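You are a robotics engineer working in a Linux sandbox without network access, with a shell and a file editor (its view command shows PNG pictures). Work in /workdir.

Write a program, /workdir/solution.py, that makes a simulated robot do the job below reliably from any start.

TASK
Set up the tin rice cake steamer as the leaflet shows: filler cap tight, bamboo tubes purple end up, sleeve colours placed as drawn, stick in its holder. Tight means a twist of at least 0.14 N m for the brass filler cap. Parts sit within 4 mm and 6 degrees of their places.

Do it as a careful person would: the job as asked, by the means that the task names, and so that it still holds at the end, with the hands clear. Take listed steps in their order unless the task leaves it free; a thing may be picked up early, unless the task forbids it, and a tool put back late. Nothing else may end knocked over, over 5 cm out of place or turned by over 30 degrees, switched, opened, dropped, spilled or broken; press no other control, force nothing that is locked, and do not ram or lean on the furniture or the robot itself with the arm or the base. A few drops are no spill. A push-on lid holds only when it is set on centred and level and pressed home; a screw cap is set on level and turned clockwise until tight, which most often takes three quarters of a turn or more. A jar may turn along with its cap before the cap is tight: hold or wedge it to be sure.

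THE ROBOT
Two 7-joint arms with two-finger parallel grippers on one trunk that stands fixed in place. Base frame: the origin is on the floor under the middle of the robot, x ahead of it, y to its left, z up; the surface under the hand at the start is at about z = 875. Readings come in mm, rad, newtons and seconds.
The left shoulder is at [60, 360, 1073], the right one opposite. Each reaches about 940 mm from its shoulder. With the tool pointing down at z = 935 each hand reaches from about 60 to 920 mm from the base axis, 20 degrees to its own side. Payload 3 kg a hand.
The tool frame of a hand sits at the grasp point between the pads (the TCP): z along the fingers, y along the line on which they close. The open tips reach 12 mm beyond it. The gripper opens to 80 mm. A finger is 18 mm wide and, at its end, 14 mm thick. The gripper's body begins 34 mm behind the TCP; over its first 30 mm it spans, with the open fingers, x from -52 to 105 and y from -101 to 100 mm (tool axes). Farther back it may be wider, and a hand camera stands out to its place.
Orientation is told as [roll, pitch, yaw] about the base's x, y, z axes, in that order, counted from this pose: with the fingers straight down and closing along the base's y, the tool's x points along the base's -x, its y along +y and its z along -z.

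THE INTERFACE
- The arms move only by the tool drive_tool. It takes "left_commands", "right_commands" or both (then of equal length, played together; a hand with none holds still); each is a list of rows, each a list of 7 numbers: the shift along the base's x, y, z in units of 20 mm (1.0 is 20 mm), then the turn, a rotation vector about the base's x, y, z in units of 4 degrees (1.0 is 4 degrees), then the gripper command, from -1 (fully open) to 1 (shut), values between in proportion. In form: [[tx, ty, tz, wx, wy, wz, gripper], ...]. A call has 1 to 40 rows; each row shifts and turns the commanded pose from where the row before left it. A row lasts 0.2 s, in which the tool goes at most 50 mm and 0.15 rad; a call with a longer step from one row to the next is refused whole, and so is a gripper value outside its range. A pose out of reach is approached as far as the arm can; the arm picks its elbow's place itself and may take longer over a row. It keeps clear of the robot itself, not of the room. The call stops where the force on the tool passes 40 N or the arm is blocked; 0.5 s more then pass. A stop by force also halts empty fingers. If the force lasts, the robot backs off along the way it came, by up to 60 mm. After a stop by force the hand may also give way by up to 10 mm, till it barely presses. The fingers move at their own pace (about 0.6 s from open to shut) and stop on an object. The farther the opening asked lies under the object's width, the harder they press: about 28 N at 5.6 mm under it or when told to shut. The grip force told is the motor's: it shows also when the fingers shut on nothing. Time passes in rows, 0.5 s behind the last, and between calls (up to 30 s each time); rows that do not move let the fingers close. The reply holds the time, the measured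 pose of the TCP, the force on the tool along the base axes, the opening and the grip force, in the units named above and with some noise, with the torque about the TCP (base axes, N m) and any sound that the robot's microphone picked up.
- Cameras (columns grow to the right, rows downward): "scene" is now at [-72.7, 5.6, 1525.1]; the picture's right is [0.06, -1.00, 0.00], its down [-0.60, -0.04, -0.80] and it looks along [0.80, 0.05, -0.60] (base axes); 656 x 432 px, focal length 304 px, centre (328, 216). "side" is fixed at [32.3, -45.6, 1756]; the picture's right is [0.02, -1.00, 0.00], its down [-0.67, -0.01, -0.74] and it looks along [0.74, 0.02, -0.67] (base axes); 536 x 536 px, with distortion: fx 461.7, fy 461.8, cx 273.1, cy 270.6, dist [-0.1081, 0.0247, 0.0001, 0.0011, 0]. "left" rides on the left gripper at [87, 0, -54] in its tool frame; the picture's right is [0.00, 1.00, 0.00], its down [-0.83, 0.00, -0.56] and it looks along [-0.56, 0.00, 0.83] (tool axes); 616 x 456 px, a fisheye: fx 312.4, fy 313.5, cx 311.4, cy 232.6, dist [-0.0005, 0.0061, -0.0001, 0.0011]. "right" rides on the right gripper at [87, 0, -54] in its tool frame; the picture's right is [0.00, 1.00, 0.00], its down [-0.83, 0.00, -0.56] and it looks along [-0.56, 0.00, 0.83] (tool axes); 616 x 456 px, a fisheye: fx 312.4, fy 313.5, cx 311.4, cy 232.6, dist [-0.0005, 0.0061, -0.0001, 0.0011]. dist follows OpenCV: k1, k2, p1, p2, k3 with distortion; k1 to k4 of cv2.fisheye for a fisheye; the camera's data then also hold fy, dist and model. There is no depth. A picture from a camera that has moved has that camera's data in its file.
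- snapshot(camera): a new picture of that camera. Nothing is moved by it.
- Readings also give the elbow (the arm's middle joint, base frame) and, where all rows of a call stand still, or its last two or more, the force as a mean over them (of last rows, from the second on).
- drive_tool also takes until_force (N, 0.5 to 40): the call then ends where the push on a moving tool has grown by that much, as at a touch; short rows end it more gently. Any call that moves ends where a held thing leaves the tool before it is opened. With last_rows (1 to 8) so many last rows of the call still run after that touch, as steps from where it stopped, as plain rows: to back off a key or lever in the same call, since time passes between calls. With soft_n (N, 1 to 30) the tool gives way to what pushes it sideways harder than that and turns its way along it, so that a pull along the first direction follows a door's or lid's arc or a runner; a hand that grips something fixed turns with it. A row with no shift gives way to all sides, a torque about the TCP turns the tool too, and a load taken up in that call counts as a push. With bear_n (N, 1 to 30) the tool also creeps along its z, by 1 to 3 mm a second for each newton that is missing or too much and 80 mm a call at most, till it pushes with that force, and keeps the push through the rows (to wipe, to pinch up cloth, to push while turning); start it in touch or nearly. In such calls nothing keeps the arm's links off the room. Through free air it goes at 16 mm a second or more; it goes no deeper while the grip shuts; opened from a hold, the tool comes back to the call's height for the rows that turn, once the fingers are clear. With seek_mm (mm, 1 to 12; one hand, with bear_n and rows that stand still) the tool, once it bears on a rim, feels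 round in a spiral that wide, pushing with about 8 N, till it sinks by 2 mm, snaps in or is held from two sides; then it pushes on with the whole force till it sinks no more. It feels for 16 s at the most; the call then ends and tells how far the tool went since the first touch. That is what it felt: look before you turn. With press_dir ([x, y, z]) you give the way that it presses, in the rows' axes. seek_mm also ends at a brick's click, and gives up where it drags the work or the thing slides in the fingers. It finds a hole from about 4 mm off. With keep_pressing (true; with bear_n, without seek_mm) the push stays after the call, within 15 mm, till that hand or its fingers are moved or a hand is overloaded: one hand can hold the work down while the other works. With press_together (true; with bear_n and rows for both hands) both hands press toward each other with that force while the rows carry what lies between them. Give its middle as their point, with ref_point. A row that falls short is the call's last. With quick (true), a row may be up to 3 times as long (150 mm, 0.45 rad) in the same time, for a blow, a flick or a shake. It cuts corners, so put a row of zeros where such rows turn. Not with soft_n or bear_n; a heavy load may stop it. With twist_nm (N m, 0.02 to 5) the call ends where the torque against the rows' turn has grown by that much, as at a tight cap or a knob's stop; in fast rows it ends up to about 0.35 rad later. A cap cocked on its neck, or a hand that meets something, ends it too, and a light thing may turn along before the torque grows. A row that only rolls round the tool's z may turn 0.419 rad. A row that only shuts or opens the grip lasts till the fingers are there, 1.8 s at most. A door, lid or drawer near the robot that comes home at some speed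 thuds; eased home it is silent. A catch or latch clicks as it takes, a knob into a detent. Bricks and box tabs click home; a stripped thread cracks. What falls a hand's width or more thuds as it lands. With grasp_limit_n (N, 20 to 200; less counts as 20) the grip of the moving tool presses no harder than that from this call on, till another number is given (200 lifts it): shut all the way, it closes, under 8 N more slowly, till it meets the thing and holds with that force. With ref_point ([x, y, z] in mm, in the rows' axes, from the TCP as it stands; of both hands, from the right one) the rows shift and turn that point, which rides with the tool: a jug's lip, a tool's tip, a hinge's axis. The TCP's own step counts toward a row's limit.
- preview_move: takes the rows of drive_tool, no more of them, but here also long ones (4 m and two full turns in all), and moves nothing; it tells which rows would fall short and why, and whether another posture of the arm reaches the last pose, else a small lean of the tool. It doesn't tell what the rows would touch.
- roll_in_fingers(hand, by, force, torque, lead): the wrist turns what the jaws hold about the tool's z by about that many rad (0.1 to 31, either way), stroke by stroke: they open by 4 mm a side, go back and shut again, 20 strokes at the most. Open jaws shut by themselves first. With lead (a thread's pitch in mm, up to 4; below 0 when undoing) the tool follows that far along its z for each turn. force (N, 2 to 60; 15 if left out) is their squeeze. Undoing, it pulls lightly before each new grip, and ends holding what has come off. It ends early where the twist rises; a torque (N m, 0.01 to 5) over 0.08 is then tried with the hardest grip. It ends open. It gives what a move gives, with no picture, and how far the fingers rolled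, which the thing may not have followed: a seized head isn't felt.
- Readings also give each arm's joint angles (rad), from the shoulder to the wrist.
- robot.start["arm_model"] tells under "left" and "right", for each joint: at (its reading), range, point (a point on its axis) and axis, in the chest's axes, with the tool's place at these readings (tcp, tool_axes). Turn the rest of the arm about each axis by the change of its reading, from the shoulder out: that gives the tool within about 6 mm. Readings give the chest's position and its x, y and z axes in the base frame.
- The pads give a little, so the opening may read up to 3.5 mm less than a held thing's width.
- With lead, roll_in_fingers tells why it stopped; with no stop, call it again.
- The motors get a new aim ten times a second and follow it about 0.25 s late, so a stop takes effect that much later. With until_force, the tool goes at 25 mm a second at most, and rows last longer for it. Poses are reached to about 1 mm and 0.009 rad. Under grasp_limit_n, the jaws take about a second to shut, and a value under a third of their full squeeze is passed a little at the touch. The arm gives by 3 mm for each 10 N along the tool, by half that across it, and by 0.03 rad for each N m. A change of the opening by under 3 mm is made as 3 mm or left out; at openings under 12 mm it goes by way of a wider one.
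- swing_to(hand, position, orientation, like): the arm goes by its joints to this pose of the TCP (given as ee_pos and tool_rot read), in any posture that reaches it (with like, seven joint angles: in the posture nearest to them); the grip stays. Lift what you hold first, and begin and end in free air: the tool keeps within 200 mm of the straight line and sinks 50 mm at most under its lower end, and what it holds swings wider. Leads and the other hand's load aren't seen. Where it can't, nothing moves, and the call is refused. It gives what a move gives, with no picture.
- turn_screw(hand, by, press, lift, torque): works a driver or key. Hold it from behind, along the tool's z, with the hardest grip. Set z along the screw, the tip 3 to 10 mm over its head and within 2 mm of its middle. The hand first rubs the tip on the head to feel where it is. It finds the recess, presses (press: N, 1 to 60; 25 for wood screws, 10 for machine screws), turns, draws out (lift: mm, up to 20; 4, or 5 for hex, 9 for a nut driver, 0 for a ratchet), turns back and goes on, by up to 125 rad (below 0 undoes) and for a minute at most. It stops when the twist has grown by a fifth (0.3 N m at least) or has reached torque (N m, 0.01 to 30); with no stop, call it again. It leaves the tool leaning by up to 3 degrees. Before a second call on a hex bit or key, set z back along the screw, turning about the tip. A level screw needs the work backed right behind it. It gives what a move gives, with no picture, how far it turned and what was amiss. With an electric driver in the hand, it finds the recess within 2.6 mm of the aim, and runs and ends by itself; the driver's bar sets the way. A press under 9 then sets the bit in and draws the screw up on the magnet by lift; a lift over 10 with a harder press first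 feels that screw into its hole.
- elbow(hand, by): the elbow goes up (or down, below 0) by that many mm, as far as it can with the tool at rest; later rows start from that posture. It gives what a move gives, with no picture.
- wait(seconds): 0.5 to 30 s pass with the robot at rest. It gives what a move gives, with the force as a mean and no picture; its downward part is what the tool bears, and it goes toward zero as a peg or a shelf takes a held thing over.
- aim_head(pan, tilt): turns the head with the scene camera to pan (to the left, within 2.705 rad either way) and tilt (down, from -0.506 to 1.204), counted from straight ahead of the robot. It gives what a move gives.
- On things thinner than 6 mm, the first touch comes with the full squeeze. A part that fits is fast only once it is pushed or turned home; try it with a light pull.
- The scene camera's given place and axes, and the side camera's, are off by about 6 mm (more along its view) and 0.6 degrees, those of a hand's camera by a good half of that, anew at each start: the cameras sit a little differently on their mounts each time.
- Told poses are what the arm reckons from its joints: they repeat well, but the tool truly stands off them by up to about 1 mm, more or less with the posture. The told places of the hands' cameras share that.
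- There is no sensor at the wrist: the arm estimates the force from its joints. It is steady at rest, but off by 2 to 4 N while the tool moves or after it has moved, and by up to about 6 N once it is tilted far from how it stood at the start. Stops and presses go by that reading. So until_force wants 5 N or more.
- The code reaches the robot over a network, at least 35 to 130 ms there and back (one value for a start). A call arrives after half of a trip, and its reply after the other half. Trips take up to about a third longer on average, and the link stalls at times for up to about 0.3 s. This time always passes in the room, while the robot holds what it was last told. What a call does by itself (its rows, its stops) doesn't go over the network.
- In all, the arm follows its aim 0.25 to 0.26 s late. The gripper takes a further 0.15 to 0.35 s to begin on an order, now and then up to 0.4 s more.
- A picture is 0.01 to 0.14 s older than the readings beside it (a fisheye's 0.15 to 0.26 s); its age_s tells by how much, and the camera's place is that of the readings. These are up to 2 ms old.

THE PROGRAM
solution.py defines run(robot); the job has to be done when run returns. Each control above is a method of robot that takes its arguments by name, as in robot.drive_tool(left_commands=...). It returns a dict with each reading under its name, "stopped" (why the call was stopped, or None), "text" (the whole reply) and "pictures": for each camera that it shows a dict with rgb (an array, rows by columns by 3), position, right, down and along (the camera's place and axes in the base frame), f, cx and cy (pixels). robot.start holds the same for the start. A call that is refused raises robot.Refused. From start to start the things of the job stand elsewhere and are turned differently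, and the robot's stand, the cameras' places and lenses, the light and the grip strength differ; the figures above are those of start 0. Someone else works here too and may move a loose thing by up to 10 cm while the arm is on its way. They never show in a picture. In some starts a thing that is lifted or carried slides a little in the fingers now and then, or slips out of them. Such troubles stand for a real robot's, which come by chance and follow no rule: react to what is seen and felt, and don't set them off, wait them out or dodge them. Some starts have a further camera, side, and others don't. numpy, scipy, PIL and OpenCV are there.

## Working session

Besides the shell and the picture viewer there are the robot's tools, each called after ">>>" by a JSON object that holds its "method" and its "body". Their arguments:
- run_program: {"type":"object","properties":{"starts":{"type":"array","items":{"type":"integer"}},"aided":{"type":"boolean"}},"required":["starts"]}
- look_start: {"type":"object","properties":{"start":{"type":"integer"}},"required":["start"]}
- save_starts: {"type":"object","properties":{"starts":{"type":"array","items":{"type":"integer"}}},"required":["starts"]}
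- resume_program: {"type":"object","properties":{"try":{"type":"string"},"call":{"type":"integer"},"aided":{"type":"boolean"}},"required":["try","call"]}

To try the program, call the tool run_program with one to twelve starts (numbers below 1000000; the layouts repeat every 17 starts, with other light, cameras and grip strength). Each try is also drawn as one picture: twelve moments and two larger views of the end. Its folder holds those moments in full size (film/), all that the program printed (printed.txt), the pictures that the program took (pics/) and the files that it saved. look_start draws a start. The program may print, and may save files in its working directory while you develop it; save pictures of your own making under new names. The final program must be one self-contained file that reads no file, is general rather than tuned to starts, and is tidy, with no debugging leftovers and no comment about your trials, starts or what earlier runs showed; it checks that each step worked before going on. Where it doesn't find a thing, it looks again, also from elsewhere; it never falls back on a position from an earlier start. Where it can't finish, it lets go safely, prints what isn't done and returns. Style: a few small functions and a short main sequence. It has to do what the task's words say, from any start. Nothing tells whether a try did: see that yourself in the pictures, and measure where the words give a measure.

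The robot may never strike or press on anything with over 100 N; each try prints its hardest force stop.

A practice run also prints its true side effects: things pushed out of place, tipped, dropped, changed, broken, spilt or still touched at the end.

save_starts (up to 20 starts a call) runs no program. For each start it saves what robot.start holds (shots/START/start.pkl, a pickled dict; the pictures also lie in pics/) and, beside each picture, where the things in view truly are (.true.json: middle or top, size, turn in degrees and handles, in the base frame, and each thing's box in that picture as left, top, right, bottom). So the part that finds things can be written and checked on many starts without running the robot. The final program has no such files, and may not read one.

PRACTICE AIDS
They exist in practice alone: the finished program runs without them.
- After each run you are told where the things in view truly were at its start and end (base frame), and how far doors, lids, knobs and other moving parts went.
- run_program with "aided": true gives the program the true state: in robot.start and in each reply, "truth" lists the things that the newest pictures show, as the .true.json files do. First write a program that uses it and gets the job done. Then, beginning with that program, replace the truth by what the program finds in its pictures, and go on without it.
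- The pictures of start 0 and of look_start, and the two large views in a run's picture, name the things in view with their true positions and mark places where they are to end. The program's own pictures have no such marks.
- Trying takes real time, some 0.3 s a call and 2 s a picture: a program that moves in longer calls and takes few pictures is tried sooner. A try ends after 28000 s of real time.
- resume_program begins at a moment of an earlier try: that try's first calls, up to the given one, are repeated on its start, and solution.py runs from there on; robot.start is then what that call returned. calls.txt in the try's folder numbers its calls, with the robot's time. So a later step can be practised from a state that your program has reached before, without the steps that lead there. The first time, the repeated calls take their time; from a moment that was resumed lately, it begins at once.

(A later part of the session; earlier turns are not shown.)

```bash
cd /workdir; sed -n 1,420p dev/main.py
```

```text
"""Set up the rice cake steamer as its leaflet shows: lid, filler cap, tubes, sleeves, stick.

Parts are found by matching models made of circles and cylinders to the hand cameras' pictures.
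The right hand passes parts to the left one by way of the spot that the lid leaves free on the tray.
Lengths are in mm and angles in degrees. A hand's attitude is its (heading, forward lean).
"""
from contextlib import contextmanager, suppress
from dataclasses import dataclass, replace
from itertools import product

import cv2
import numpy as np
from numpy.linalg import norm
from scipy.spatial.transform import Rotation

UP, FLAT = np.array([0., 0., 1.]), np.array([1., 1., 0.])
COUNTER, TRAY = 875, 881
HEIGHTS = {'boiler': COUNTER, 'leaflet': 936}
TIGHT = .14                 # N m
TRIES = 8


class Mishap(Exception):
    """Something did not go as planned; the step may be tried again."""


@contextmanager
def tolerated(title):
    try:
        yield
    except Mishap as mishap:
        print(f'{title}: {mishap}')


def polar(radius, angle):
    angle = np.radians(angle)
    return radius * np.stack([np.cos(angle), np.sin(angle), 0 * angle], -1)


def turned(vector):
    return Rotation.from_rotvec(np.asarray(vector, float), degrees=True).as_matrix()


def turn_between(old, new):
    return Rotation.from_matrix(new @ old.T).as_rotvec(degrees=True)


def bearing(vector):
    return np.degrees(np.arctan2(vector[1], vector[0]))


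def wrapped(angle):
    return (angle + 180) % 360 - 180


def unit(vectors):
    return vectors / (norm(vectors, axis=-1, keepdims=True) + 1e-12)


def best_first(items, merits):
    return [items[index] for index in np.argsort(np.negative(merits), kind='stable')]


def grid(radius, step):
    line = np.arange(-(radius // step), radius // step + 1) * step
    return np.array([(x, y, 0.) for x in line for y in line])


def box(*sides, step):
    lines = [np.linspace(low, high, int((high - low) / step) + 2) for low, high in sides]
    return np.array(list(product(*lines)))


# ---------------------------------------------------------------- the parts

@dataclass(eq=False)
class Shape:
    """A part in its own frame: the origin is the middle of its foot, z points up along it."""
    solids: list = ()       # cylinders: x, y, radius, bottom, top, radius of the bore
    rings: list = ()        # circles that show as edges: x, y, radius, z
    paint: list = ()        # circles that show in a colour: x, y, radius, z, colour
    lit: list = ()          # the same for a part that lies, if its flank looks lighter then
    foot: list = ()         # more rings, which give weight to the foot of a part in the hand
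    bulk: list = ()         # more cylinders, only to keep clear of
    matt: bool = True       # whether the sides of the cylinders show as edges
    keyed: bool = False     # whether its heading matters
    least: float = .42      # the likeness from which it counts as seen
    grip: tuple = ()        # height of the grip, width there, leans of the hand
    slack: float = 8        # how far it may slide down in the fingers before it has to be taken anew
    entry: tuple = ()       # how deep it goes into or over its base, and how much of that it slides by itself
    play: list = ((0, 0, 0),)   # turns by which it may be off its known pose
    mark: object = None     # a shape that shows at one of its ends only

    @property
    def length(self):
        return self.solids[0][3] + self.solids[-1][4]


SOCKETS = [polar(50, angle)[:2] for angle in (65, -65, 180)]
PIPE_AT, HOLDER_AT = polar(55, 0)[:2], polar(96.5, -130)[:2]
SCALE = .415                # of the leaflet's view from above
SWIVEL = [UP * angle for angle in (0, -6, 6)]

BOILER = Shape([(0, 0, 79.5, 0, 105, 77.5), (*PIPE_AT, 8.7, 20, 118, 0), (*HOLDER_AT, 8.2, 25, 83, 0)],
               [(0, 0, 76.7, 105.8), (0, 0, 79.9, 105), (*PIPE_AT, 5.5, 120), (*HOLDER_AT, 5.7, 84)],
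               [(0, 0, 76, 85, 'tin'), (*PIPE_AT, 3, 105, 'warm')],
               bulk=[(0, y, 30, 0, 93, 0) for y in (-90, 90)], keyed=True, play=SWIVEL)
PIPE = Shape([(0, 0, 8.7, -11, -3, 0)], [(0, 0, 5.5, 0)], [(0, 0, 7, -2, 'warm')])
HOLDER = Shape([(0, 0, 8.2, -59, -1, 0)], [(0, 0, 5.7, 0)], [(0, 0, 2, 0, 'dark')], matt=False)
LID = Shape([(0, 0, 82.6, 8.5, 10, 0)] + [(*at, 19, 10, 34, 18) for at in SOCKETS],
            [(0, 0, 82.6, 10.1), (*PIPE_AT, 9.9, 10.3)]
            + [(*at, *ring) for at in SOCKETS for ring in ((15.9, 32.3), (19.2, 33.3), (4.7, 10.6))],
            [(0, 0, 74, 10, 'tin')], foot=[(0, 0, 83.4, 9.5)] + [(*at, 20.4, 10.8) for at in SOCKETS],
            bulk=[(0, 0, 77, 0, 10, 0)], matt=False, keyed=True, play=SWIVEL, grip=(26, 39, (10, 20, 0, -10)),
            entry=(24, 0))
CAP = Shape([(0, 0, 15.9, 1, 31, 0)], [(0, 0, 15.5, 31.8), (0, 0, 15.7, .8)], [(0, 0, 9, 20, 'brass')],
            grip=(27, 31, (12, 0, 24)), entry=(5, 0), mark=Shape(rings=[(0, 0, 10, 0)]))
TUBE = Shape([(0, 0, 15, 2, 148, 11)], [(0, 0, 13.7, 150.1), (0, 0, 11, 150.2), (0, 0, 14.8, 1)],
             [(0, 0, 5, 145, 'purple'), (0, 0, 12.5, 148, 'warm'), (0, 0, 8, 60, 'warm')],
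             grip=(132, 30, (20, 30)), entry=(24, 0), mark=Shape([], [(0, 0, 11, 150)], [(0, 0, 4, 146, 'purple')]))
SLEEVE = Shape([(0, 0, 20.5, 1, 70, 18.5)],
               [(0, 0, 20.4, 69.8), (0, 0, 15.7, 68.5), (0, 0, 20.5, 61), (0, 0, 20.8, 9.7), (0, 0, 20.4, .8)],
               grip=(64, 40, (20, 30)), entry=(126, 38))
SLEEVES = {colour: replace(SLEEVE, paint=[(0, 0, 18.8, 68, colour)]) for colour in ('red', 'blue', 'yellow')}
STICK = Shape([(0, 0, 4, 2, 139, 0), (0, 0, 8, 142, 174, 0)], [(0, 0, 6.8, 175.4), (0, 0, 7.4, 141), (0, 0, 3.9, .8)],
              [(0, 0, 3, 146, 'brown'), (0, 0, 3, 172, 'warm'), (0, 0, 1, 110, 'warm')],
              [(0, 0, 4, 149, 'tan'), (0, 0, 4, 165, 'tan'), (0, 0, 1, 30, 'pale'), (0, 0, 1, 110, 'pale')],
              [(0, 0, 3.9, .8)] * 3, least=.35, grip=(154, 15, (28, 33, 38)), slack=19, entry=(60, 0), play=grid(3, 3))
LEAFLET = Shape([], [(0, 0, 34.5, 0), (*SCALE * PIPE_AT, 6.7, 0)] + [(*SCALE * at, 8.7, 0) for at in SOCKETS],
                [(*SCALE * PIPE_AT, 3, 0, 'warm'), (0, 0, 6, 0, 'tin')],
                bulk=[(x, y, 35, -90, 0, 0) for x in range(-35, 230, 26) for y in range(-26, 200, 55)], least=.5)
TUBES = ['left tube', 'right tube', 'front tube']
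SHAPES = {'boiler': BOILER, 'leaflet': LEAFLET, 'pipe': PIPE, 'holder': HOLDER, 'lid': LID,
          **dict.fromkeys(TUBES, TUBE), **{colour + ' sleeve': shape for colour, shape in SLEEVES.items()},
          'cap': CAP, 'stick': STICK}
PARTS = [name for name, shape in SHAPES.items() if shape.grip]

# The least and the most hue, saturation and brightness; white has the brightness 1.
COLOURS = {'tin': ((-30, 0, 0), (330, .3, 9)), 'dark': ((-30, 0, 0), (330, 1, .35)), 'warm': ((20, .35, 0), (50, 1, 9)),
           'brass': ((32, .62, .12), (50, 1, 9)), 'brown': ((18, .4, 0), (40, 1, .4)),
           'tan': ((18, .4, 0), (38, 1, .58)), 'pale': ((32, .35, .35), (50, 1, 9)),
           'purple': ((255, .22, 0), (330, 1, 9)), 'yellow': ((33, .4, 0), (55, 1, 9)),
           'red': ((-25, .25, 0), (15, 1, 9)), 'blue': ((200, .2, 0), (250, 1, 9))}

# How freely a fit may shift a thing along x, y and z and turn it about them.
LEVEL, LOOSE, HELD, FREE = (5, 5, .3, 0, 0, 3), (5, 5, 2, .7, .7, 3), (3, 3, 3, 1, 1, 0), (5, 5, 3, 3, 3, 3)


class Thing:
    """A shape at a place. score tells how well it was last seen there; a lost thing is no longer there."""

    def __init__(self, shape, at, axes=np.eye(3)):
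        self.shape, self.at, self.axes = shape, np.array(at, float), axes
        self.score, self.lost = 0, False

    @property
    def heading(self):
        return bearing(self.axes[:, 0])

    @property
    def tilt(self):
        return np.degrees(np.arccos(np.clip(self.axes[2, 2], -1, 1)))

    @property
    def lying(self):
        return self.tilt > 45

    @property
    def middle(self):
        return self.point(UP * self.shape.length / 2)

    def standing(self, height):
        return Thing(self.shape, self.at * FLAT + height * UP, turned(UP * self.heading))

    def flipped(self):
        return Thing(self.shape, self.point(UP * self.shape.length), self.axes * (1, -1, -1))

    def point(self, local):
        return self.at + np.asarray(local, float) @ self.axes.T

    def local(self, points):
        return (points - self.at) @ self.axes

    def distance(self, points):
        x, y, radius, bottom, top, _ = np.array([*self.shape.solids, *self.shape.bulk]).T
        u, v, w = self.local(points).T[..., None]
        return np.maximum(np.hypot(u - x, v - y) - radius, np.maximum(w - top, bottom - w)).min()

    def hides(self, points, eye):
        """Tell for each point whether this thing is in its way to the eye."""
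        points = self.local(points)
        rays, hidden = unit(self.local(eye) - points) + 1e-9, np.zeros(len(points), bool)
        for x, y, radius, bottom, top, bore in self.shape.solids:
            off, flat = points[:, :2] - (x, y), (rays[:, :2] ** 2).sum(1)
            nearest = -(off * rays[:, :2]).sum(1) / flat
            miss = (off ** 2).sum(1) - flat * nearest ** 2
            half = np.sqrt(np.maximum((radius - .4) ** 2 - miss, 0) / flat)
            ends = np.sort((np.array([[bottom + .3], [top - .3]]) - points[:, 2]) / rays[:, 2], 0)
            enters, leaves = np.maximum(nearest - half, ends[0]).clip(0), np.minimum(nearest + half, ends[1])
            farthest = miss + flat * np.maximum(nearest - enters, leaves - nearest) ** 2
            hidden |= (enters < leaves) & (farthest > bore ** 2)
        return hidden

    def outline(self, eye, others=(), gap=2.5):
        """Give points on the edges that the eye can see, and the way that the edge runs at each."""
        points, ways = [], []
        for x, y, radius, z in self.shape.rings:
            angles = np.linspace(0, 360, int(25 * radius ** .5 / gap), endpoint=False)
            points.append((x, y, z) + polar(radius, angles))
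            ways.append(polar(1, angles + 90))
        for (x, y, radius, bottom, top, _), side in product(self.shape.solids if self.shape.matt else (), (-1, 1)):
            sight = self.local(eye)[:2] - (x, y)
            if norm(sight) > radius:
                heights = np.arange(bottom + 2, top - 1, 1.5 * gap)[:, None]
                angle = bearing(sight) + side * np.degrees(np.arccos(radius / norm(sight)))
                points.append((x, y, 0) + polar(radius, angle) + heights * UP)
                ways.append(0 * heights + UP)
        points, ways = self.point(np.vstack(points)), np.vstack(ways) @ self.axes.T
        seen = ~np.any([thing.hides(points, eye) for thing in (self, *others)], 0)
        return points[seen], ways[seen]


def laid(shape, floor, way, tilt=90):
    """Give a shape that rests on the floor with its middle over a point, and its top tilted toward a bearing."""
    axes, radius = turned(UP * way) @ turned((0, tilt, 0)), max(solid[2] for solid in shape.solids)
    return Thing(shape, floor - axes[2, 0] * radius * UP - axes[:, 2] * FLAT * shape.length / 2, axes)


def rack_under(tubes, stick):
    """Give the rack in which the tubes, from left to right, and the stick stand."""
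    holes = [thing.at[:2] for thing in (*tubes, stick)]
    line = holes[0] + np.outer(np.linspace(-18, 165, 12), unit(holes[2] - holes[0]))
    return Thing(Shape([(*at, 26, 0, 28, 0) for at in holes], bulk=[(*at, 27, 0, 28, 0) for at in line]), TRAY * UP)


def joined(base, parts):
    """Give one thing made of a base and the parts that stand upright on it."""
    solids, rings = list(base.shape.solids), list(base.shape.rings)
    for part in parts:
        x, y, z = base.local(part.at)
        solids += [np.add(solid, (x, y, 0, z, z, 0)) for solid in part.shape.solids]
        rings += [np.add(ring, (x, y, 0, z)) for ring in part.shape.rings]
    return Thing(replace(base.shape, solids=solids, rings=rings), base.at, base.axes)


# ---------------------------------------------------------------- seeing

def sample(image, pixels, outside=0):
    return cv2.remap(image, pixels.astype(np.float32), None, cv2.INTER_LINEAR, borderValue=outside)


class View:
    """A hand camera's picture. mount is the shift and turn by which the camera sits off its told place."""

    def __init__(self, picture, mount):
        self.picture, self.mount = picture, mount
        self.told = Rotation.from_matrix([picture[axis] for axis in ('right', 'down', 'along')]).as_matrix()
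        rgb = picture['rgb'].astype(np.float32)
        white = rgb[rgb.min(2) >= np.percentile(rgb.min(2), 70)].mean(0)
        self.rgb = cv2.GaussianBlur(rgb / white, (0, 0), .7)
        across, down = (cv2.Sobel(self.rgb, -1, *order, scale=1 / 8) for order in ((1, 0), (0, 1)))
        grain = np.dstack([(across ** 2 - down ** 2).sum(2), 2 * (across * down).sum(2)])
        self.grain = cv2.GaussianBlur(grain / ((across ** 2 + down ** 2).sum(2, keepdims=True) + .02 ** 2), (0, 0), 1)
        hsv = cv2.cvtColor(self.rgb, cv2.COLOR_RGB2HSV)
        hsv[..., 0] = (hsv[..., 0] + 30) % 360 - 30
        self.masks = {colour: cv2.inRange(hsv, *bounds) for colour, bounds in COLOURS.items()}

    @property
    def eye(self):
        return self.picture['position'] + self.mount[:3] @ self.told

    def project(self, points):
        lens, ahead = self.picture, (points - self.eye) @ (self.told.T @ turned(self.mount[3:]))
        aside = np.hypot(ahead[..., 0], ahead[..., 1]) + 1e-9
        angle = np.arctan2(aside, ahead[..., 2])
        scale = angle * np.polyval([*lens['dist'][::-1], 1], angle ** 2) / aside
        return ahead[..., :2] * scale[..., None] * (lens['f'], lens['fy']) + (lens['cx'], lens['cy'])

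    def shows(self, pixels):
        return ((pixels > 4) & (pixels < np.array(self.rgb.shape[1::-1]) - 5)).all(-1)

    def normals(self, points, ways):
        return unit(self.project(points + .1 * ways) - self.project(points))[:, ::-1] * (1, -1)

    def edges(self, pixels, normals, reach):
        """Tell how far along each normal the best edge lies, and how plain it is."""
        steps = np.arange(-reach - .5, reach + .6, .5)
        line = sample(self.rgb, pixels[:, None] + steps[:, None] * normals[:, None])
        slope, steps = norm(line[:, 2:] - line[:, :-2], axis=2), steps[2:-2]
        before, here, after = slope[:, :-2], slope[:, 1:-1], slope[:, 2:]
        peaks = (here > before) * (here >= after) * np.sqrt(here) * np.exp(-(steps / reach) ** 2)
        best = np.arange(len(pixels)), peaks.argmax(1)
        shift = steps[best[1]] + .25 * (before - after)[best] / np.minimum((before - 2 * here + after)[best], -1e-9)
        found = (peaks[best] > 0) & self.shows(pixels)
        return found * shift, found * here[best] ** 2 / (here[best] ** 2 + .04 ** 2)

    def misfit(self, thing, others, reach):
        """Give for each point of the outline: how it follows the thing and the mount, its miss, its weight."""
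        points, ways = thing.outline(self.eye, others)
        if not len(points):
            return np.zeros((0, 14))
        pixels, normals = self.project(points), self.normals(points, ways)
        slope = np.stack([((self.project(points + step) - pixels) * normals).sum(1) * 10 for step in .1 * np.eye(3)], 1)
        return np.column_stack([slope, np.radians(np.cross(points - thing.at, slope)), -slope @ self.told.T,
                                -np.radians(np.cross(points - self.eye, slope)) @ self.told.T,
                                *self.edges(pixels, normals, reach)])

    def likeness(self, thing, others=(), shifts=np.zeros((1, 3))):
        """Rate, up to 1, how well edges and colours agree with the thing at each of the shifts."""
        points, ways = thing.outline(self.eye, others, gap=4)
        if not len(points):
            return np.zeros(len(shifts))
        x, y = self.normals(points, ways).T
        grain = sample(self.grain, self.project(points + shifts[:, None]))
        score = (grain * np.c_[x * x - y * y, 2 * x * y]).sum((1, 2))
        whole = len(thing.outline(self.eye, gap=4)[0] if others else points)
        score /= max(self.shows(self.project(points)).sum(), .4 * whole)
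        for x, y, radius, z, colour in thing.lying and thing.shape.lit or thing.shape.paint:
            if colour != 'purple' or unit(thing.local(self.eye) - (x, y, z))[2] > .3:
                points = thing.point((x, y, z) + polar(radius, np.arange(0, 360, 30))) + shifts[:, None]
                score *= np.minimum(1, .2 + sample(self.masks[colour], self.project(points), 255).mean(1) / 200)
        return score


def fit(views, thing, give, others=(), reaches=(6, 4, 3, 2.5, 2.5), mount_give=(0,) * 6):
    """Move the thing, and with mount_give the camera too, till its outline lies on the pictures' edges."""
    give, total = np.r_[give, mount_give], np.zeros(12)
    for reach in reaches:
        table = np.vstack([view.misfit(thing, others, reach) for view in views])
        rows, misses, step = table[:, :12] * give, table[:, 12], np.zeros(12)
        for scale in np.linspace(1, .25, 6) * reach:
            weighted = rows.T * table[:, 13] / (2 + 2 * ((misses - rows @ step) / scale) ** 2) ** 2
            step = np.linalg.solve(weighted @ rows + np.eye(12), weighted @ misses - total)
        total += step
        step *= give
        thing.at, thing.axes = thing.at + step[:3], turned(step[3:6]) @ thing.axes
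        views[0].mount += step[6:]


def detect(views, poses, radius, give, others=(), doubt=1):
    """Find a thing within a radius of one of the given poses, or give None."""
    shape, shifts, guesses, wide = poses[0].shape, grid(min(radius, 25), 2), [], radius > 25

    def free(thing):
        return not wide or all(other.distance(thing.point(np.outer((.5, .9), UP * shape.length))) > 8
                               for other in others)

    for pose, cell in product(poses, grid(radius + 24, 50)):
        thing = Thing(shape, pose.at + cell, pose.axes)
        if not wide or views[0].shows(views[0].project(thing.point(UP * shape.rings[0][3]))):
            lookers, hiding = (views[:1], ()) if wide else (views, others)
            thing.at += shifts[sum(view.likeness(thing, hiding, shifts) for view in lookers).argmax()]
            if free(thing):
                guesses.append(thing)
    guesses = best_first(guesses, [sum(view.likeness(thing)[0] for view in views) for thing in guesses])[:12]
    for thing in guesses:
        fit(views, thing, give, others)
        thing.score = np.mean([view.likeness(thing, others) for view in views]) * free(thing)
    seen = [thing for thing in guesses if thing.score >= shape.least * doubt]
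    return max(seen, key=lambda thing: thing.score, default=None)


def detect_keyed(views, poses, radius, give, others, doubt=1):
    """Like detect, for a thing whose heading is unknown: its rim is found first."""
    shape = poses[0].shape
    rim = replace(shape, solids=shape.solids[:1], rings=shape.rings[:1], paint=shape.paint[:1])
    rim = detect(views, [Thing(rim, pose.at, pose.axes) for pose in poses], radius, give, doubt=doubt)
    if rim:
        poses = [Thing(shape, rim.at, rim.axes @ turned(UP * heading)) for heading in range(0, 360, 5)]
        return detect(views, poses, 3, give, others, doubt)


def discover(views, shape, around, others):
    """Find a shape that stands anywhere near a point, at its height, or give None."""
    if shape is LEAFLET:
        poses = [Thing(shape, around, turned(UP * heading) @ turned((0, -60, 0))) for heading in (-12, 0, 12)]
        return detect(views, poses, 300, FREE)
    return (detect_keyed if shape.keyed else detect)(views, [Thing(shape, around)], 300, LOOSE, others)


def discover_fallen(views, shape, around, others):
    """Find a shape that lies or leans on something near a point, or give None."""
    floor = around * FLAT + UP * (TRAY + COUNTER) / 2
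    if shape is LID:
        poses = [laid(shape, floor, way, tilt) for tilt, way in product(range(8, 70, 8), range(0, 360, 15))]
        poses = [pose for pose in poses if all(unit(pose.local(view.eye))[2] > .45 for view in views)]
        return detect_keyed(views, poses, 120, FREE, others)
    poses = [laid(shape, floor, way, tilt)
             for tilt, step in ((90, 6), (24, 24), (12, 45)) for way in range(0, 360, step)]
    return detect(views, poses, 200, FREE, others, doubt=.8)


def right_way_round(view, thing):
    """Give a lying thing with its top at the right end, by whether its mark shows at the end near the eye."""
    mark = thing.shape.mark
    if not (mark and thing.lying):
        return thing
    near, far = sorted((thing, thing.flipped()), key=lambda end: norm(end.point(UP * mark.rings[0][3]) - view.eye))
    return near if view.likeness(Thing(mark, near.at, near.axes), shifts=grid(2, 1)).max() > .4 else far


def refind_held(view, thing, pinch, across):
    """Give the pose of a thing that may have slid or swung about the point where it is pinched."""
    shape, guesses = replace(thing.shape, rings=[*thing.shape.rings, *thing.shape.foot]), []
    slides = np.arange(-32, 8)[:, None] * thing.axes[:, 2]
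    for ahead, turn in product((-4, 0, 4), np.unique(np.multiply(shape.play, FLAT), axis=0)):
        at = pinch + turned(turn) @ (thing.at - pinch) + ahead * np.cross(across, thing.axes[:, 2])
        guess = Thing(shape, at, turned(turn) @ thing.axes)
        guess.at += slides[view.likeness(guess, shifts=slides).argmax()]
        fit([view], guess, HELD, reaches=(8, 6, 4, 3, 2.5, 2.5))
        misses, weights = view.misfit(guess, (), 3).T[12:]
        guesses.append((np.mean(weights / (1 + misses ** 2)) - .003 * norm(guess.at - thing.at), guess.at, guess.axes))
    return max(guesses, key=lambda guess: guess[0])[1:]


# ---------------------------------------------------------------- moving

DOWN = np.diag([-1., 1., -1.])
CAMERA, GAZE = np.array([87., 0., -54.]), unit(np.array([-.4, 0., 1.]))
BODY = np.vstack([box((-32, 32), (-102, 102), (-90, -34), step=14), box((32, 105), (-16, 16), (-75, -34), step=14),
```

```bash
cd /workdir; sed -n 420,790p dev/main.py
```

```text
BODY = np.vstack([box((-32, 32), (-102, 102), (-90, -34), step=14), box((32, 105), (-16, 16), (-75, -34), step=14),
                  box((-50, -46), (-20, 20), (-70, -46), step=14), box((-55, 55), (-55, 55), (-260, -100), step=40)])
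FINGER = np.vstack([box((-9, 9), (0, 14), (-8, 12), step=10), box((-10, 10), (8, 26), (-34, -18), step=10)])
STRETCH = 700               # of the arm from its shoulder, less the wrist's offset
STROKE = (55, 12), (-65, 12)    # the attitudes between which the left hand turns the cap
NUDGES = [0 * UP, *polar(1.8, np.array([0, 180, 90, 270]))]


def tool_axes(attitude):
    return turned(UP * attitude[0]) @ turned((0, -attitude[1], 0)) @ DOWN


def squared(grips, thing):
    """Give those grips in which the fingers close square to a tilted thing, with the hand tilted along."""
    for at, (heading, lean) in grips:
        ahead, across, up = thing.axes[:, 2] @ turned(UP * heading)
        if abs(across) < .08:
            yield at, (heading, lean - bearing((up, ahead)))


class Hand:
    """An arm with its gripper and camera. at, attitude and axes are its commanded pose."""

    def __init__(self, robot, side):
        self.robot, self.side, self.reply = robot, side, robot.start
        self.outward = 1 if side == 'left' else -1
        self.shoulder = np.array(robot.start['chest position']) + (60, 360 * self.outward, 0)
        self.home, self.posture = np.array([520., 380 * self.outward, 1210]), self.read('joint angles')
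        self.mount, self.attitude, self.opening = np.zeros(6), np.zeros(2), 80
        self.load = self.hold = self.origin = None
        self.take_pose()

    def read(self, name):
        return np.array(self.reply[f'{self.side}_{name}'], float)

    def take_pose(self):
        self.at = self.read('ee_pos')
        self.axes = Rotation.from_euler('xyz', self.read('tool_rot')).as_matrix() @ DOWN
        heading = self.attitude[0] + wrapped(bearing(self.axes[:, 1]) - 90 - self.attitude[0])
        self.attitude = np.array([heading, bearing((-self.axes[2, 2], self.axes[:, 2] @ polar(1, heading)))])

    def commands(self, rows):
        return {self.side + '_commands': [[*map(float, row), 1 - self.opening / 40] for row in rows]}

    def plan(self, to, attitude, step=35, turn=7):
        askew, swing = turn_between(tool_axes(self.attitude), self.axes), attitude - self.attitude
        shares = np.linspace(0, 1, int(max(norm(to - self.at) / step, (abs(swing).sum() + norm(askew)) / turn)) + 2)
        axes = [turned(askew * (1 - share)) @ tool_axes(self.attitude + share * swing) for share in shares]
        return [[*(to - self.at) * shares[1] / 20, *turn_between(old, new) / 4] for old, new in zip(axes, axes[1:])]

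    def move(self, to, attitude=None, step=35, turn=7, rest=3, slack=2, **guard):
        """Go straight to a pose, or within the slack of it. With a guard, tell whether a touch ended the move."""
        attitude = self.attitude if attitude is None else np.array(attitude, float)
        rows = self.plan(to, attitude, step, turn) + [[0] * 6] * rest
        for first in range(0, len(rows), 40):
            self.reply = self.robot.drive_tool(**self.commands(rows[first:first + 40]), **guard)
            if self.reply['stopped']:
                break
        stopped, miss = self.reply['stopped'], norm(self.read('ee_pos') - to)
        short = 'out of reach' in self.reply['text'] and miss > slack
        self.at, self.attitude, self.axes = np.array(to, float), attitude, tool_axes(attitude)
        if stopped or miss > 1.6:
            self.take_pose()
        if self.load:
            self.load.at, self.load.axes = self.at + self.axes @ self.hold.at, self.axes @ self.hold.axes
            if 'left the tool' in (stopped or '') or self.read('width') < self.load.shape.grip[1] - 6:
                self.load.lost, self.load = True, None
                raise Mishap('it slipped out of the fingers')
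        if (stopped and not guard) or (short and not stopped):
            raise Mishap(f'the {self.side} arm did not get through')
        return bool(stopped)

    def relax(self):
        """Bring the shoulder back to its usual posture, if it has drifted far from that."""
        if abs(self.read('joint angles') - self.posture)[[0, 2]].sum() > 1.2:
            with suppress(self.robot.Refused):
                self.reply = self.robot.swing_to(hand=self.side, position=self.at.tolist(), like=self.posture.tolist(),
                                                 orientation=self.read('tool_rot').tolist())
                self.take_pose()

    def open(self, opening):
        self.opening, self.load = opening, None
        self.reply = self.robot.drive_tool(**self.commands([[0] * 6]))

    def grip(self, width):
        self.open(0)
        if abs(self.read('width') - width) > 4:
            self.open(width + 14)
            raise Mishap('the fingers missed it')

    def carry(self, thing):
        """Note how a thing sits in the fingers."""
        self.load, self.hold = thing, Thing(thing.shape, (thing.at - self.at) @ self.axes, self.axes.T @ thing.axes)

    def placing(self, at, attitude):
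        """Give the pose at an attitude that brings the load's foot to a point."""
        return at - tool_axes(attitude) @ self.hold.at, attitude

    def upright(self, at, heading):
        """Give the pose at a heading in which the load stands at a point, as upright as the camera's bracket allows."""
        lean = bearing((-self.hold.axes[2, 2], -self.hold.axes[0, 2]))
        return self.placing(at, (heading, min(lean, 14 + self.load.shape.grip[0] / 2)))

    def matching(self, thing):
        """Give the heading at which the load is turned like a thing."""
        return self.unwound(thing.at, self.attitude[0] + thing.heading - self.load.heading)

    def stances(self, at):
        return [self.upright(at, heading) for heading in self.headings(at)]

    def headings(self, at):
        """List the headings that the hand can take at a point, the easier first."""
        return [bearing(at - self.shoulder) + side for side in sorted(range(-110, 111, 10), key=abs)]

    def unwound(self, at, heading):
        """Add or take off a full turn, so that the heading is within the wrist's range at a point."""
        middle = bearing(at - self.shoulder) - 45 * self.outward
        return middle + wrapped(heading - middle)

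    def allows(self, at, attitude):
        """Tell whether the wrist stays on the shoulder's side of the hand, unless the hand leans little."""
        lean, outward = abs(attitude[1]), unit((at - self.shoulder) * FLAT)
        return lean < 20 or tool_axes(attitude)[:, 2] @ outward > .6 * np.sin(np.radians(lean))

    def span(self, at):
        return norm((at - self.shoulder) * FLAT)

    def look(self):
        return View(self.robot.snapshot(camera=self.side)['pictures'][self.side], self.mount)

    def stretch(self, at, attitude):
        along = tool_axes(attitude)[:, 2]
        wrist = at - 207 * along - self.shoulder
        return np.hypot(wrist @ along, norm(np.cross(wrist, along)) - 88)

    def reaches(self, high, low, attitude):
        rows = self.plan(high, np.array(attitude, float), 80, 15) + [[*(low - high) / 20, 0, 0, 0]]
        return 'fall short' not in self.robot.preview_move(**self.commands(rows))['text']

    def room(self, at, attitude, things, opening=None):
        """Tell how far the hand would be from the things and the counter; with no opening given, its load too."""
        finger = FINGER + (0, (opening or self.read('width')) / 2, 0)
        points = [BODY, finger, finger * (1, -1, 1)]
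        if self.load and not opening:
            for x, y, radius, bottom, top, _ in (*self.load.shape.solids, *self.load.shape.bulk):
                points += [self.hold.point((x, y, z) + polar(radius, np.arange(0, 360, 30))) for z in (bottom, top)]
        points = at + np.vstack(points) @ tool_axes(attitude).T
        return min([points[:, 2].min() - COUNTER] + [thing.distance(points) for thing in things])

    def merit(self, at, attitude, rise, things, opening=None):
        """Rate a pose by the room for the hand, less what the arm lacks to reach it and to rise from it."""
        stretch = max(self.stretch(at, attitude), self.stretch(at + rise * UP, attitude))
        return min(self.room(at, attitude, things, opening), 12) + min(0, STRETCH - stretch)


# ---------------------------------------------------------------- the job

# The stretches of the counter over which the search begins.
LEFT_HALF, RIGHT_HALF = np.array([700, 280, 0]), np.array([700, -180, 0])
# Spots on the tray, from where the lid lay: to pass a part from hand to hand, and to get one out of the way.
RELAY, SIDING = grid(30, 15) + (-25, 15, 0), np.array([(55., y, 0.) for y in (-60, 0, 60)])


class Job:
    """What is known of the counter, and the moves that build the steamer on it."""

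    def __init__(self, robot):
        self.robot, self.left, self.right = robot, Hand(robot, 'left'), Hand(robot, 'right')
        self.things, self.fitted, self.spare = {}, [], None
        self.seats = {'lid': ('boiler', (0, 0, 98)),
                      'pipe': ('lid', (*PIPE_AT, 22)), 'cap': ('pipe', (0, 0, -5)),
                      'holder': ('lid', (*HOLDER_AT, -14)), 'stick': ('holder', (0, 0, -60)),
                      **{tube: ('lid', (*at, 10)) for tube, at in zip(TUBES, SOCKETS)}}

    def others(self, *names):
        return [thing for name, thing in self.things.items() if name not in names and not thing.lost]

    def obstacles(self, hand):
        return [thing for thing in self.others() if thing is not hand.load]

    def nearer(self, at):
        return min((self.left, self.right), key=lambda hand: hand.span(at))

    def looker(self, at):
        """Give the hand that can look at a point without crossing over the steamer."""
        return self.left if at[1] > self.spare[1] + 60 else self.right

    def seat(self, name):
        base, place = self.seats[name]
        return Thing(SHAPES[name], self.things[base].point(place), turned(UP * self.things[base].heading))

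    # -- getting about

    def travel(self, hand, to, attitude, alone=True):
        """Go to a pose by the lowest clear way, after the other hand has made room."""
        if alone:
            self.make_way(hand)
        things = self.obstacles(hand)
        for height in np.arange(min(hand.at[2], to[2]), 1300, 10):
            start, end = (at * FLAT + UP * max(at[2], height) for at in (hand.at, to))
            way = zip(np.linspace(start, end, 16), np.linspace(hand.attitude, attitude, 16))
            if all(hand.room(*pose, things) > 10 for pose in way):
                break
        if start[2] > hand.at[2] + 1:
            hand.move(start, step=25, rest=1)
        if end[2] > to[2] + 1:
            hand.move(end, attitude, rest=1, slack=40)
        hand.move(to, attitude)

    def park(self, hand):
        if norm(hand.at - hand.home) > 5:
            self.travel(hand, hand.home, (0, 0), alone=False)
            hand.relax()

    def make_way(self, hand):
        self.park(self.right if hand is self.left else self.left)

    def choose(self, hand, options, rise, things, opening):
        """Pick from poses, the better first, one with room for the open hand and in reach from above."""
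        self.make_way(hand)
        merits = [hand.merit(*option, rise, things, opening) - .05 * rank for rank, option in enumerate(options)]
        for at, attitude in best_first(options, merits)[:12]:
            if hand.room(at, attitude, things, opening) > 1 and hand.reaches(at + rise * UP, at, attitude):
                return at, attitude
        raise Mishap(f'there is no room for the {hand.side} hand')

    def look_at(self, hand, point, heading, distance, lean=0):
        for farther, more in product((0, 40, 80), (0, 10, 20, 30)):
            attitude = (heading, lean + more)
            to = point - tool_axes(attitude) @ (CAMERA + (distance + farther) * GAZE)
            if hand.stretch(to, attitude) < STRETCH and hand.room(to, attitude, self.others(), 80) > 20:
                self.travel(hand, to, attitude)
                hand.open(80)
                return hand.look()
        raise Mishap(f'the {hand.side} hand cannot look there')

    # -- finding things

    def lookouts(self, hand, around):
        """Give pairs of views of the counter round a point, each from another side."""
        for offset, heading in ((0, 0), (-100, 30), (100, -30), (0, 60), (0, -60)):
            middle = around * FLAT + (0, offset, TRAY)
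            with tolerated('While searching'):
                points = [middle + polar(side, heading + 90) for side in (-50, 50)]
                yield middle, [self.look_at(hand, point, heading, 410) for point in points]

    def search(self, hand, names, around, height=TRAY):
        """Look for things till all are found. A loose part that was seen before may have fallen over since."""
        missing, decoys = list(names), []
        for middle, views in self.lookouts(hand, around):
            for name in list(missing):
                shape, others = SHAPES[name], self.others(*missing)
                thing = discover(views, shape, middle * FLAT + UP * HEIGHTS.get(name, height), others)
                if name in self.things and shape.grip and name not in self.fitted and not (thing and thing.score > .6):
                    fallen = discover_fallen(views, shape, middle, others + decoys)
                    if fallen and not (thing and thing.score > fallen.score):
                        decoys.append(fallen)
                        thing = fallen if shape is LID else self.examine(fallen, others) or thing
                if thing:
                    self.things[name] = thing
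                    missing.remove(name)
            if not missing:
                return views
        raise Mishap('cannot find the ' + ', '.join(missing))

    def examine(self, thing, others):
        """Look closely along a fallen part. Give it with its top at the right end, or None if it isn't there."""
        for hand in sorted((self.left, self.right), key=lambda hand: hand.span(thing.middle)):
            ahead = bearing(thing.middle - hand.shoulder)
            side = wrapped(2 * (bearing(thing.axes[:, 2]) - ahead)) / 2
            with tolerated('While looking closely'):
                views = [self.look_at(hand, thing.middle, ahead + turn, 220, lean=20)
                         for turn in (side, side - np.copysign(50, side))]
                found = detect(views, [thing], 14, FREE, others, doubt=.9)
                if found:
                    return right_way_round(views[0], found)

    def sight(self, views, name, radius, give, near=None, doubt=1):
        """Find a thing again near its known place, and tell whether it is there."""
        near, others = near or self.things[name], self.others(name, 'boiler')
        poses = [Thing(near.shape, near.at, turned(turn) @ near.axes) for turn in near.shape.play]
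        found = [detect(views, [pose], reach, give, others, doubt) for pose, reach in product(poses, (radius, 0))]
        found = list(filter(None, found))
        merits = [thing.score - .02 * norm(turn_between(near.axes, thing.axes)) for thing in found]
        if found:
            self.things[name] = best_first(found, merits)[0]
        return bool(found)

    def calibrate(self, hand):
        """Learn how the camera sits on the hand, from views of the lid all round, near and far."""
        lid = self.things['lid'] = self.things['lid'].standing(TRAY)
        ahead = bearing(lid.at - hand.shoulder)
        views = [self.look_at(hand, lid.at, ahead + side, distance)
                 for side, distance in ((55, 270), (0, 360), (-55, 270), (-20, 170))]
        fit(views, lid, (30, 30, .3, 0, 0, 10), self.others('lid'),
            reaches=(14, 12, 10, 8, 6, 6, 4, 3, 2.5, 2.5), mount_give=(3, 3, 3, .35, .35, .35))
        if min(view.likeness(lid) for view in views) < LID.least:
            hand.mount[:] = 0
            raise Mishap('the views of the lid do not agree')

    def survey(self):
        self.search(self.left, ['boiler', 'leaflet'], LEFT_HALF)
        views = self.search(self.right, PARTS, RIGHT_HALF)
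        self.calibrate(self.right)
        self.calibrate(self.left)
        self.spare = self.things['lid'].at.copy()
        for name in PARTS:
            self.sight(views, name, 10, LOOSE, self.things[name].standing(TRAY))
        tubes = sorted((self.things[name] for name in TUBES), key=lambda tube: -tube.at[1])
        self.things.update(zip(TUBES, tubes), rack=rack_under(tubes, self.things['stick']))

    def read_leaflet(self):
        """Read from the view from above which sleeve goes on which tube."""
        view = self.look_at(self.left, self.things['leaflet'].at, 0, 170, lean=20)
        if not self.sight([view], 'leaflet', 20, (5, 5, 5, 3, 3, 3)):
            self.search(self.left, ['leaflet'], self.things['boiler'].at + (0, 150, 0))
            raise Mishap('the drawing is not where it was')
        colours = []
        for at in SOCKETS:
            ring = view.project(self.things['leaflet'].point((*SCALE * at, 0) + polar(7.4, np.arange(0, 360, 10))))
            hue = cv2.cvtColor(sample(view.rgb, ring[None]).mean(1, keepdims=True), cv2.COLOR_RGB2HSV)[0, 0, 0]
            colours.append(min(SLEEVES, key=lambda colour: abs(wrapped(hue - np.mean(COLOURS[colour], 0)[0]))))
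        if len(set(colours)) < len(SOCKETS):
            raise Mishap('cannot make out the colours')
        self.seats.update({colour + ' sleeve': (tube, (0, 0, 24)) for colour, tube in zip(colours, TUBES)})

    def refresh(self):
        """Check that the loose parts are where they were, and search for those that are not."""
        loose = {name: self.things[name] for name in PARTS if name not in self.fitted}
        middle = np.mean([thing.at for thing in loose.values()], 0) * FLAT + TRAY * UP
        view = self.look_at(self.looker(middle), middle, 0, 400)
        for name, thing in loose.items():
            thing.lost = thing.lost or (thing.at[2] < TRAY + 50 and not self.sight([view], name, 8, LEVEL))
            self.things[name] = thing
        for name, thing in loose.items():
            if thing.lost:
                self.search(self.looker(thing.at), [name], thing.at)

    def measure_boiler(self):
        views = [self.look_at(self.left, self.things['boiler'].at + 100 * UP, heading, 270) for heading in (30, -70)]
        if not self.sight(views, 'boiler', 14, LEVEL, self.things['boiler'].standing(COUNTER)):
            self.search(self.left, ['boiler'], self.things['boiler'].at)
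            raise Mishap('the boiler has moved')

    def follow_lid(self):
        """Let the boiler and all that is fitted to it go with the lid."""
        self.things['boiler'] = Thing(BOILER, self.things['lid'].at, self.things['lid'].axes).standing(COUNTER)
        for name in ('lid', 'pipe', 'holder', *self.fitted):
            self.things[name] = self.seat(name)

    def inspect(self):
        """Give views of the steamer from two sides, and see where it stands now."""
        point = self.things['boiler'].at + 130 * UP
        views = [self.look_at(self.left, point, heading, 290, lean=12) for heading in (20, -25)]
        if self.fitted:
            self.follow_lid()
            steamer = joined(self.things['lid'], [self.things[name] for name in self.fitted[1:]])
            if not self.sight(views, 'lid', 12, LEVEL, steamer, doubt=.6):
                self.search(self.left, ['lid'], steamer.at, steamer.at[2])
            self.follow_lid()
        return views

    def in_place(self, name):
        """Look whether a part sits in its place."""
        if not self.sight(self.inspect(), name, 10, LOOSE, self.seat(name), doubt=.6):
            return False
        thing, seat = self.things[name], self.seat(name)
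        off, askew = thing.middle - seat.middle, abs(wrapped(thing.heading - seat.heading)) * thing.shape.keyed
        return norm(off[:2]) < (8 if name == 'stick' else 5) and abs(off[2]) < 3 and max(thing.tilt, askew) < 6

    # -- handling things
```

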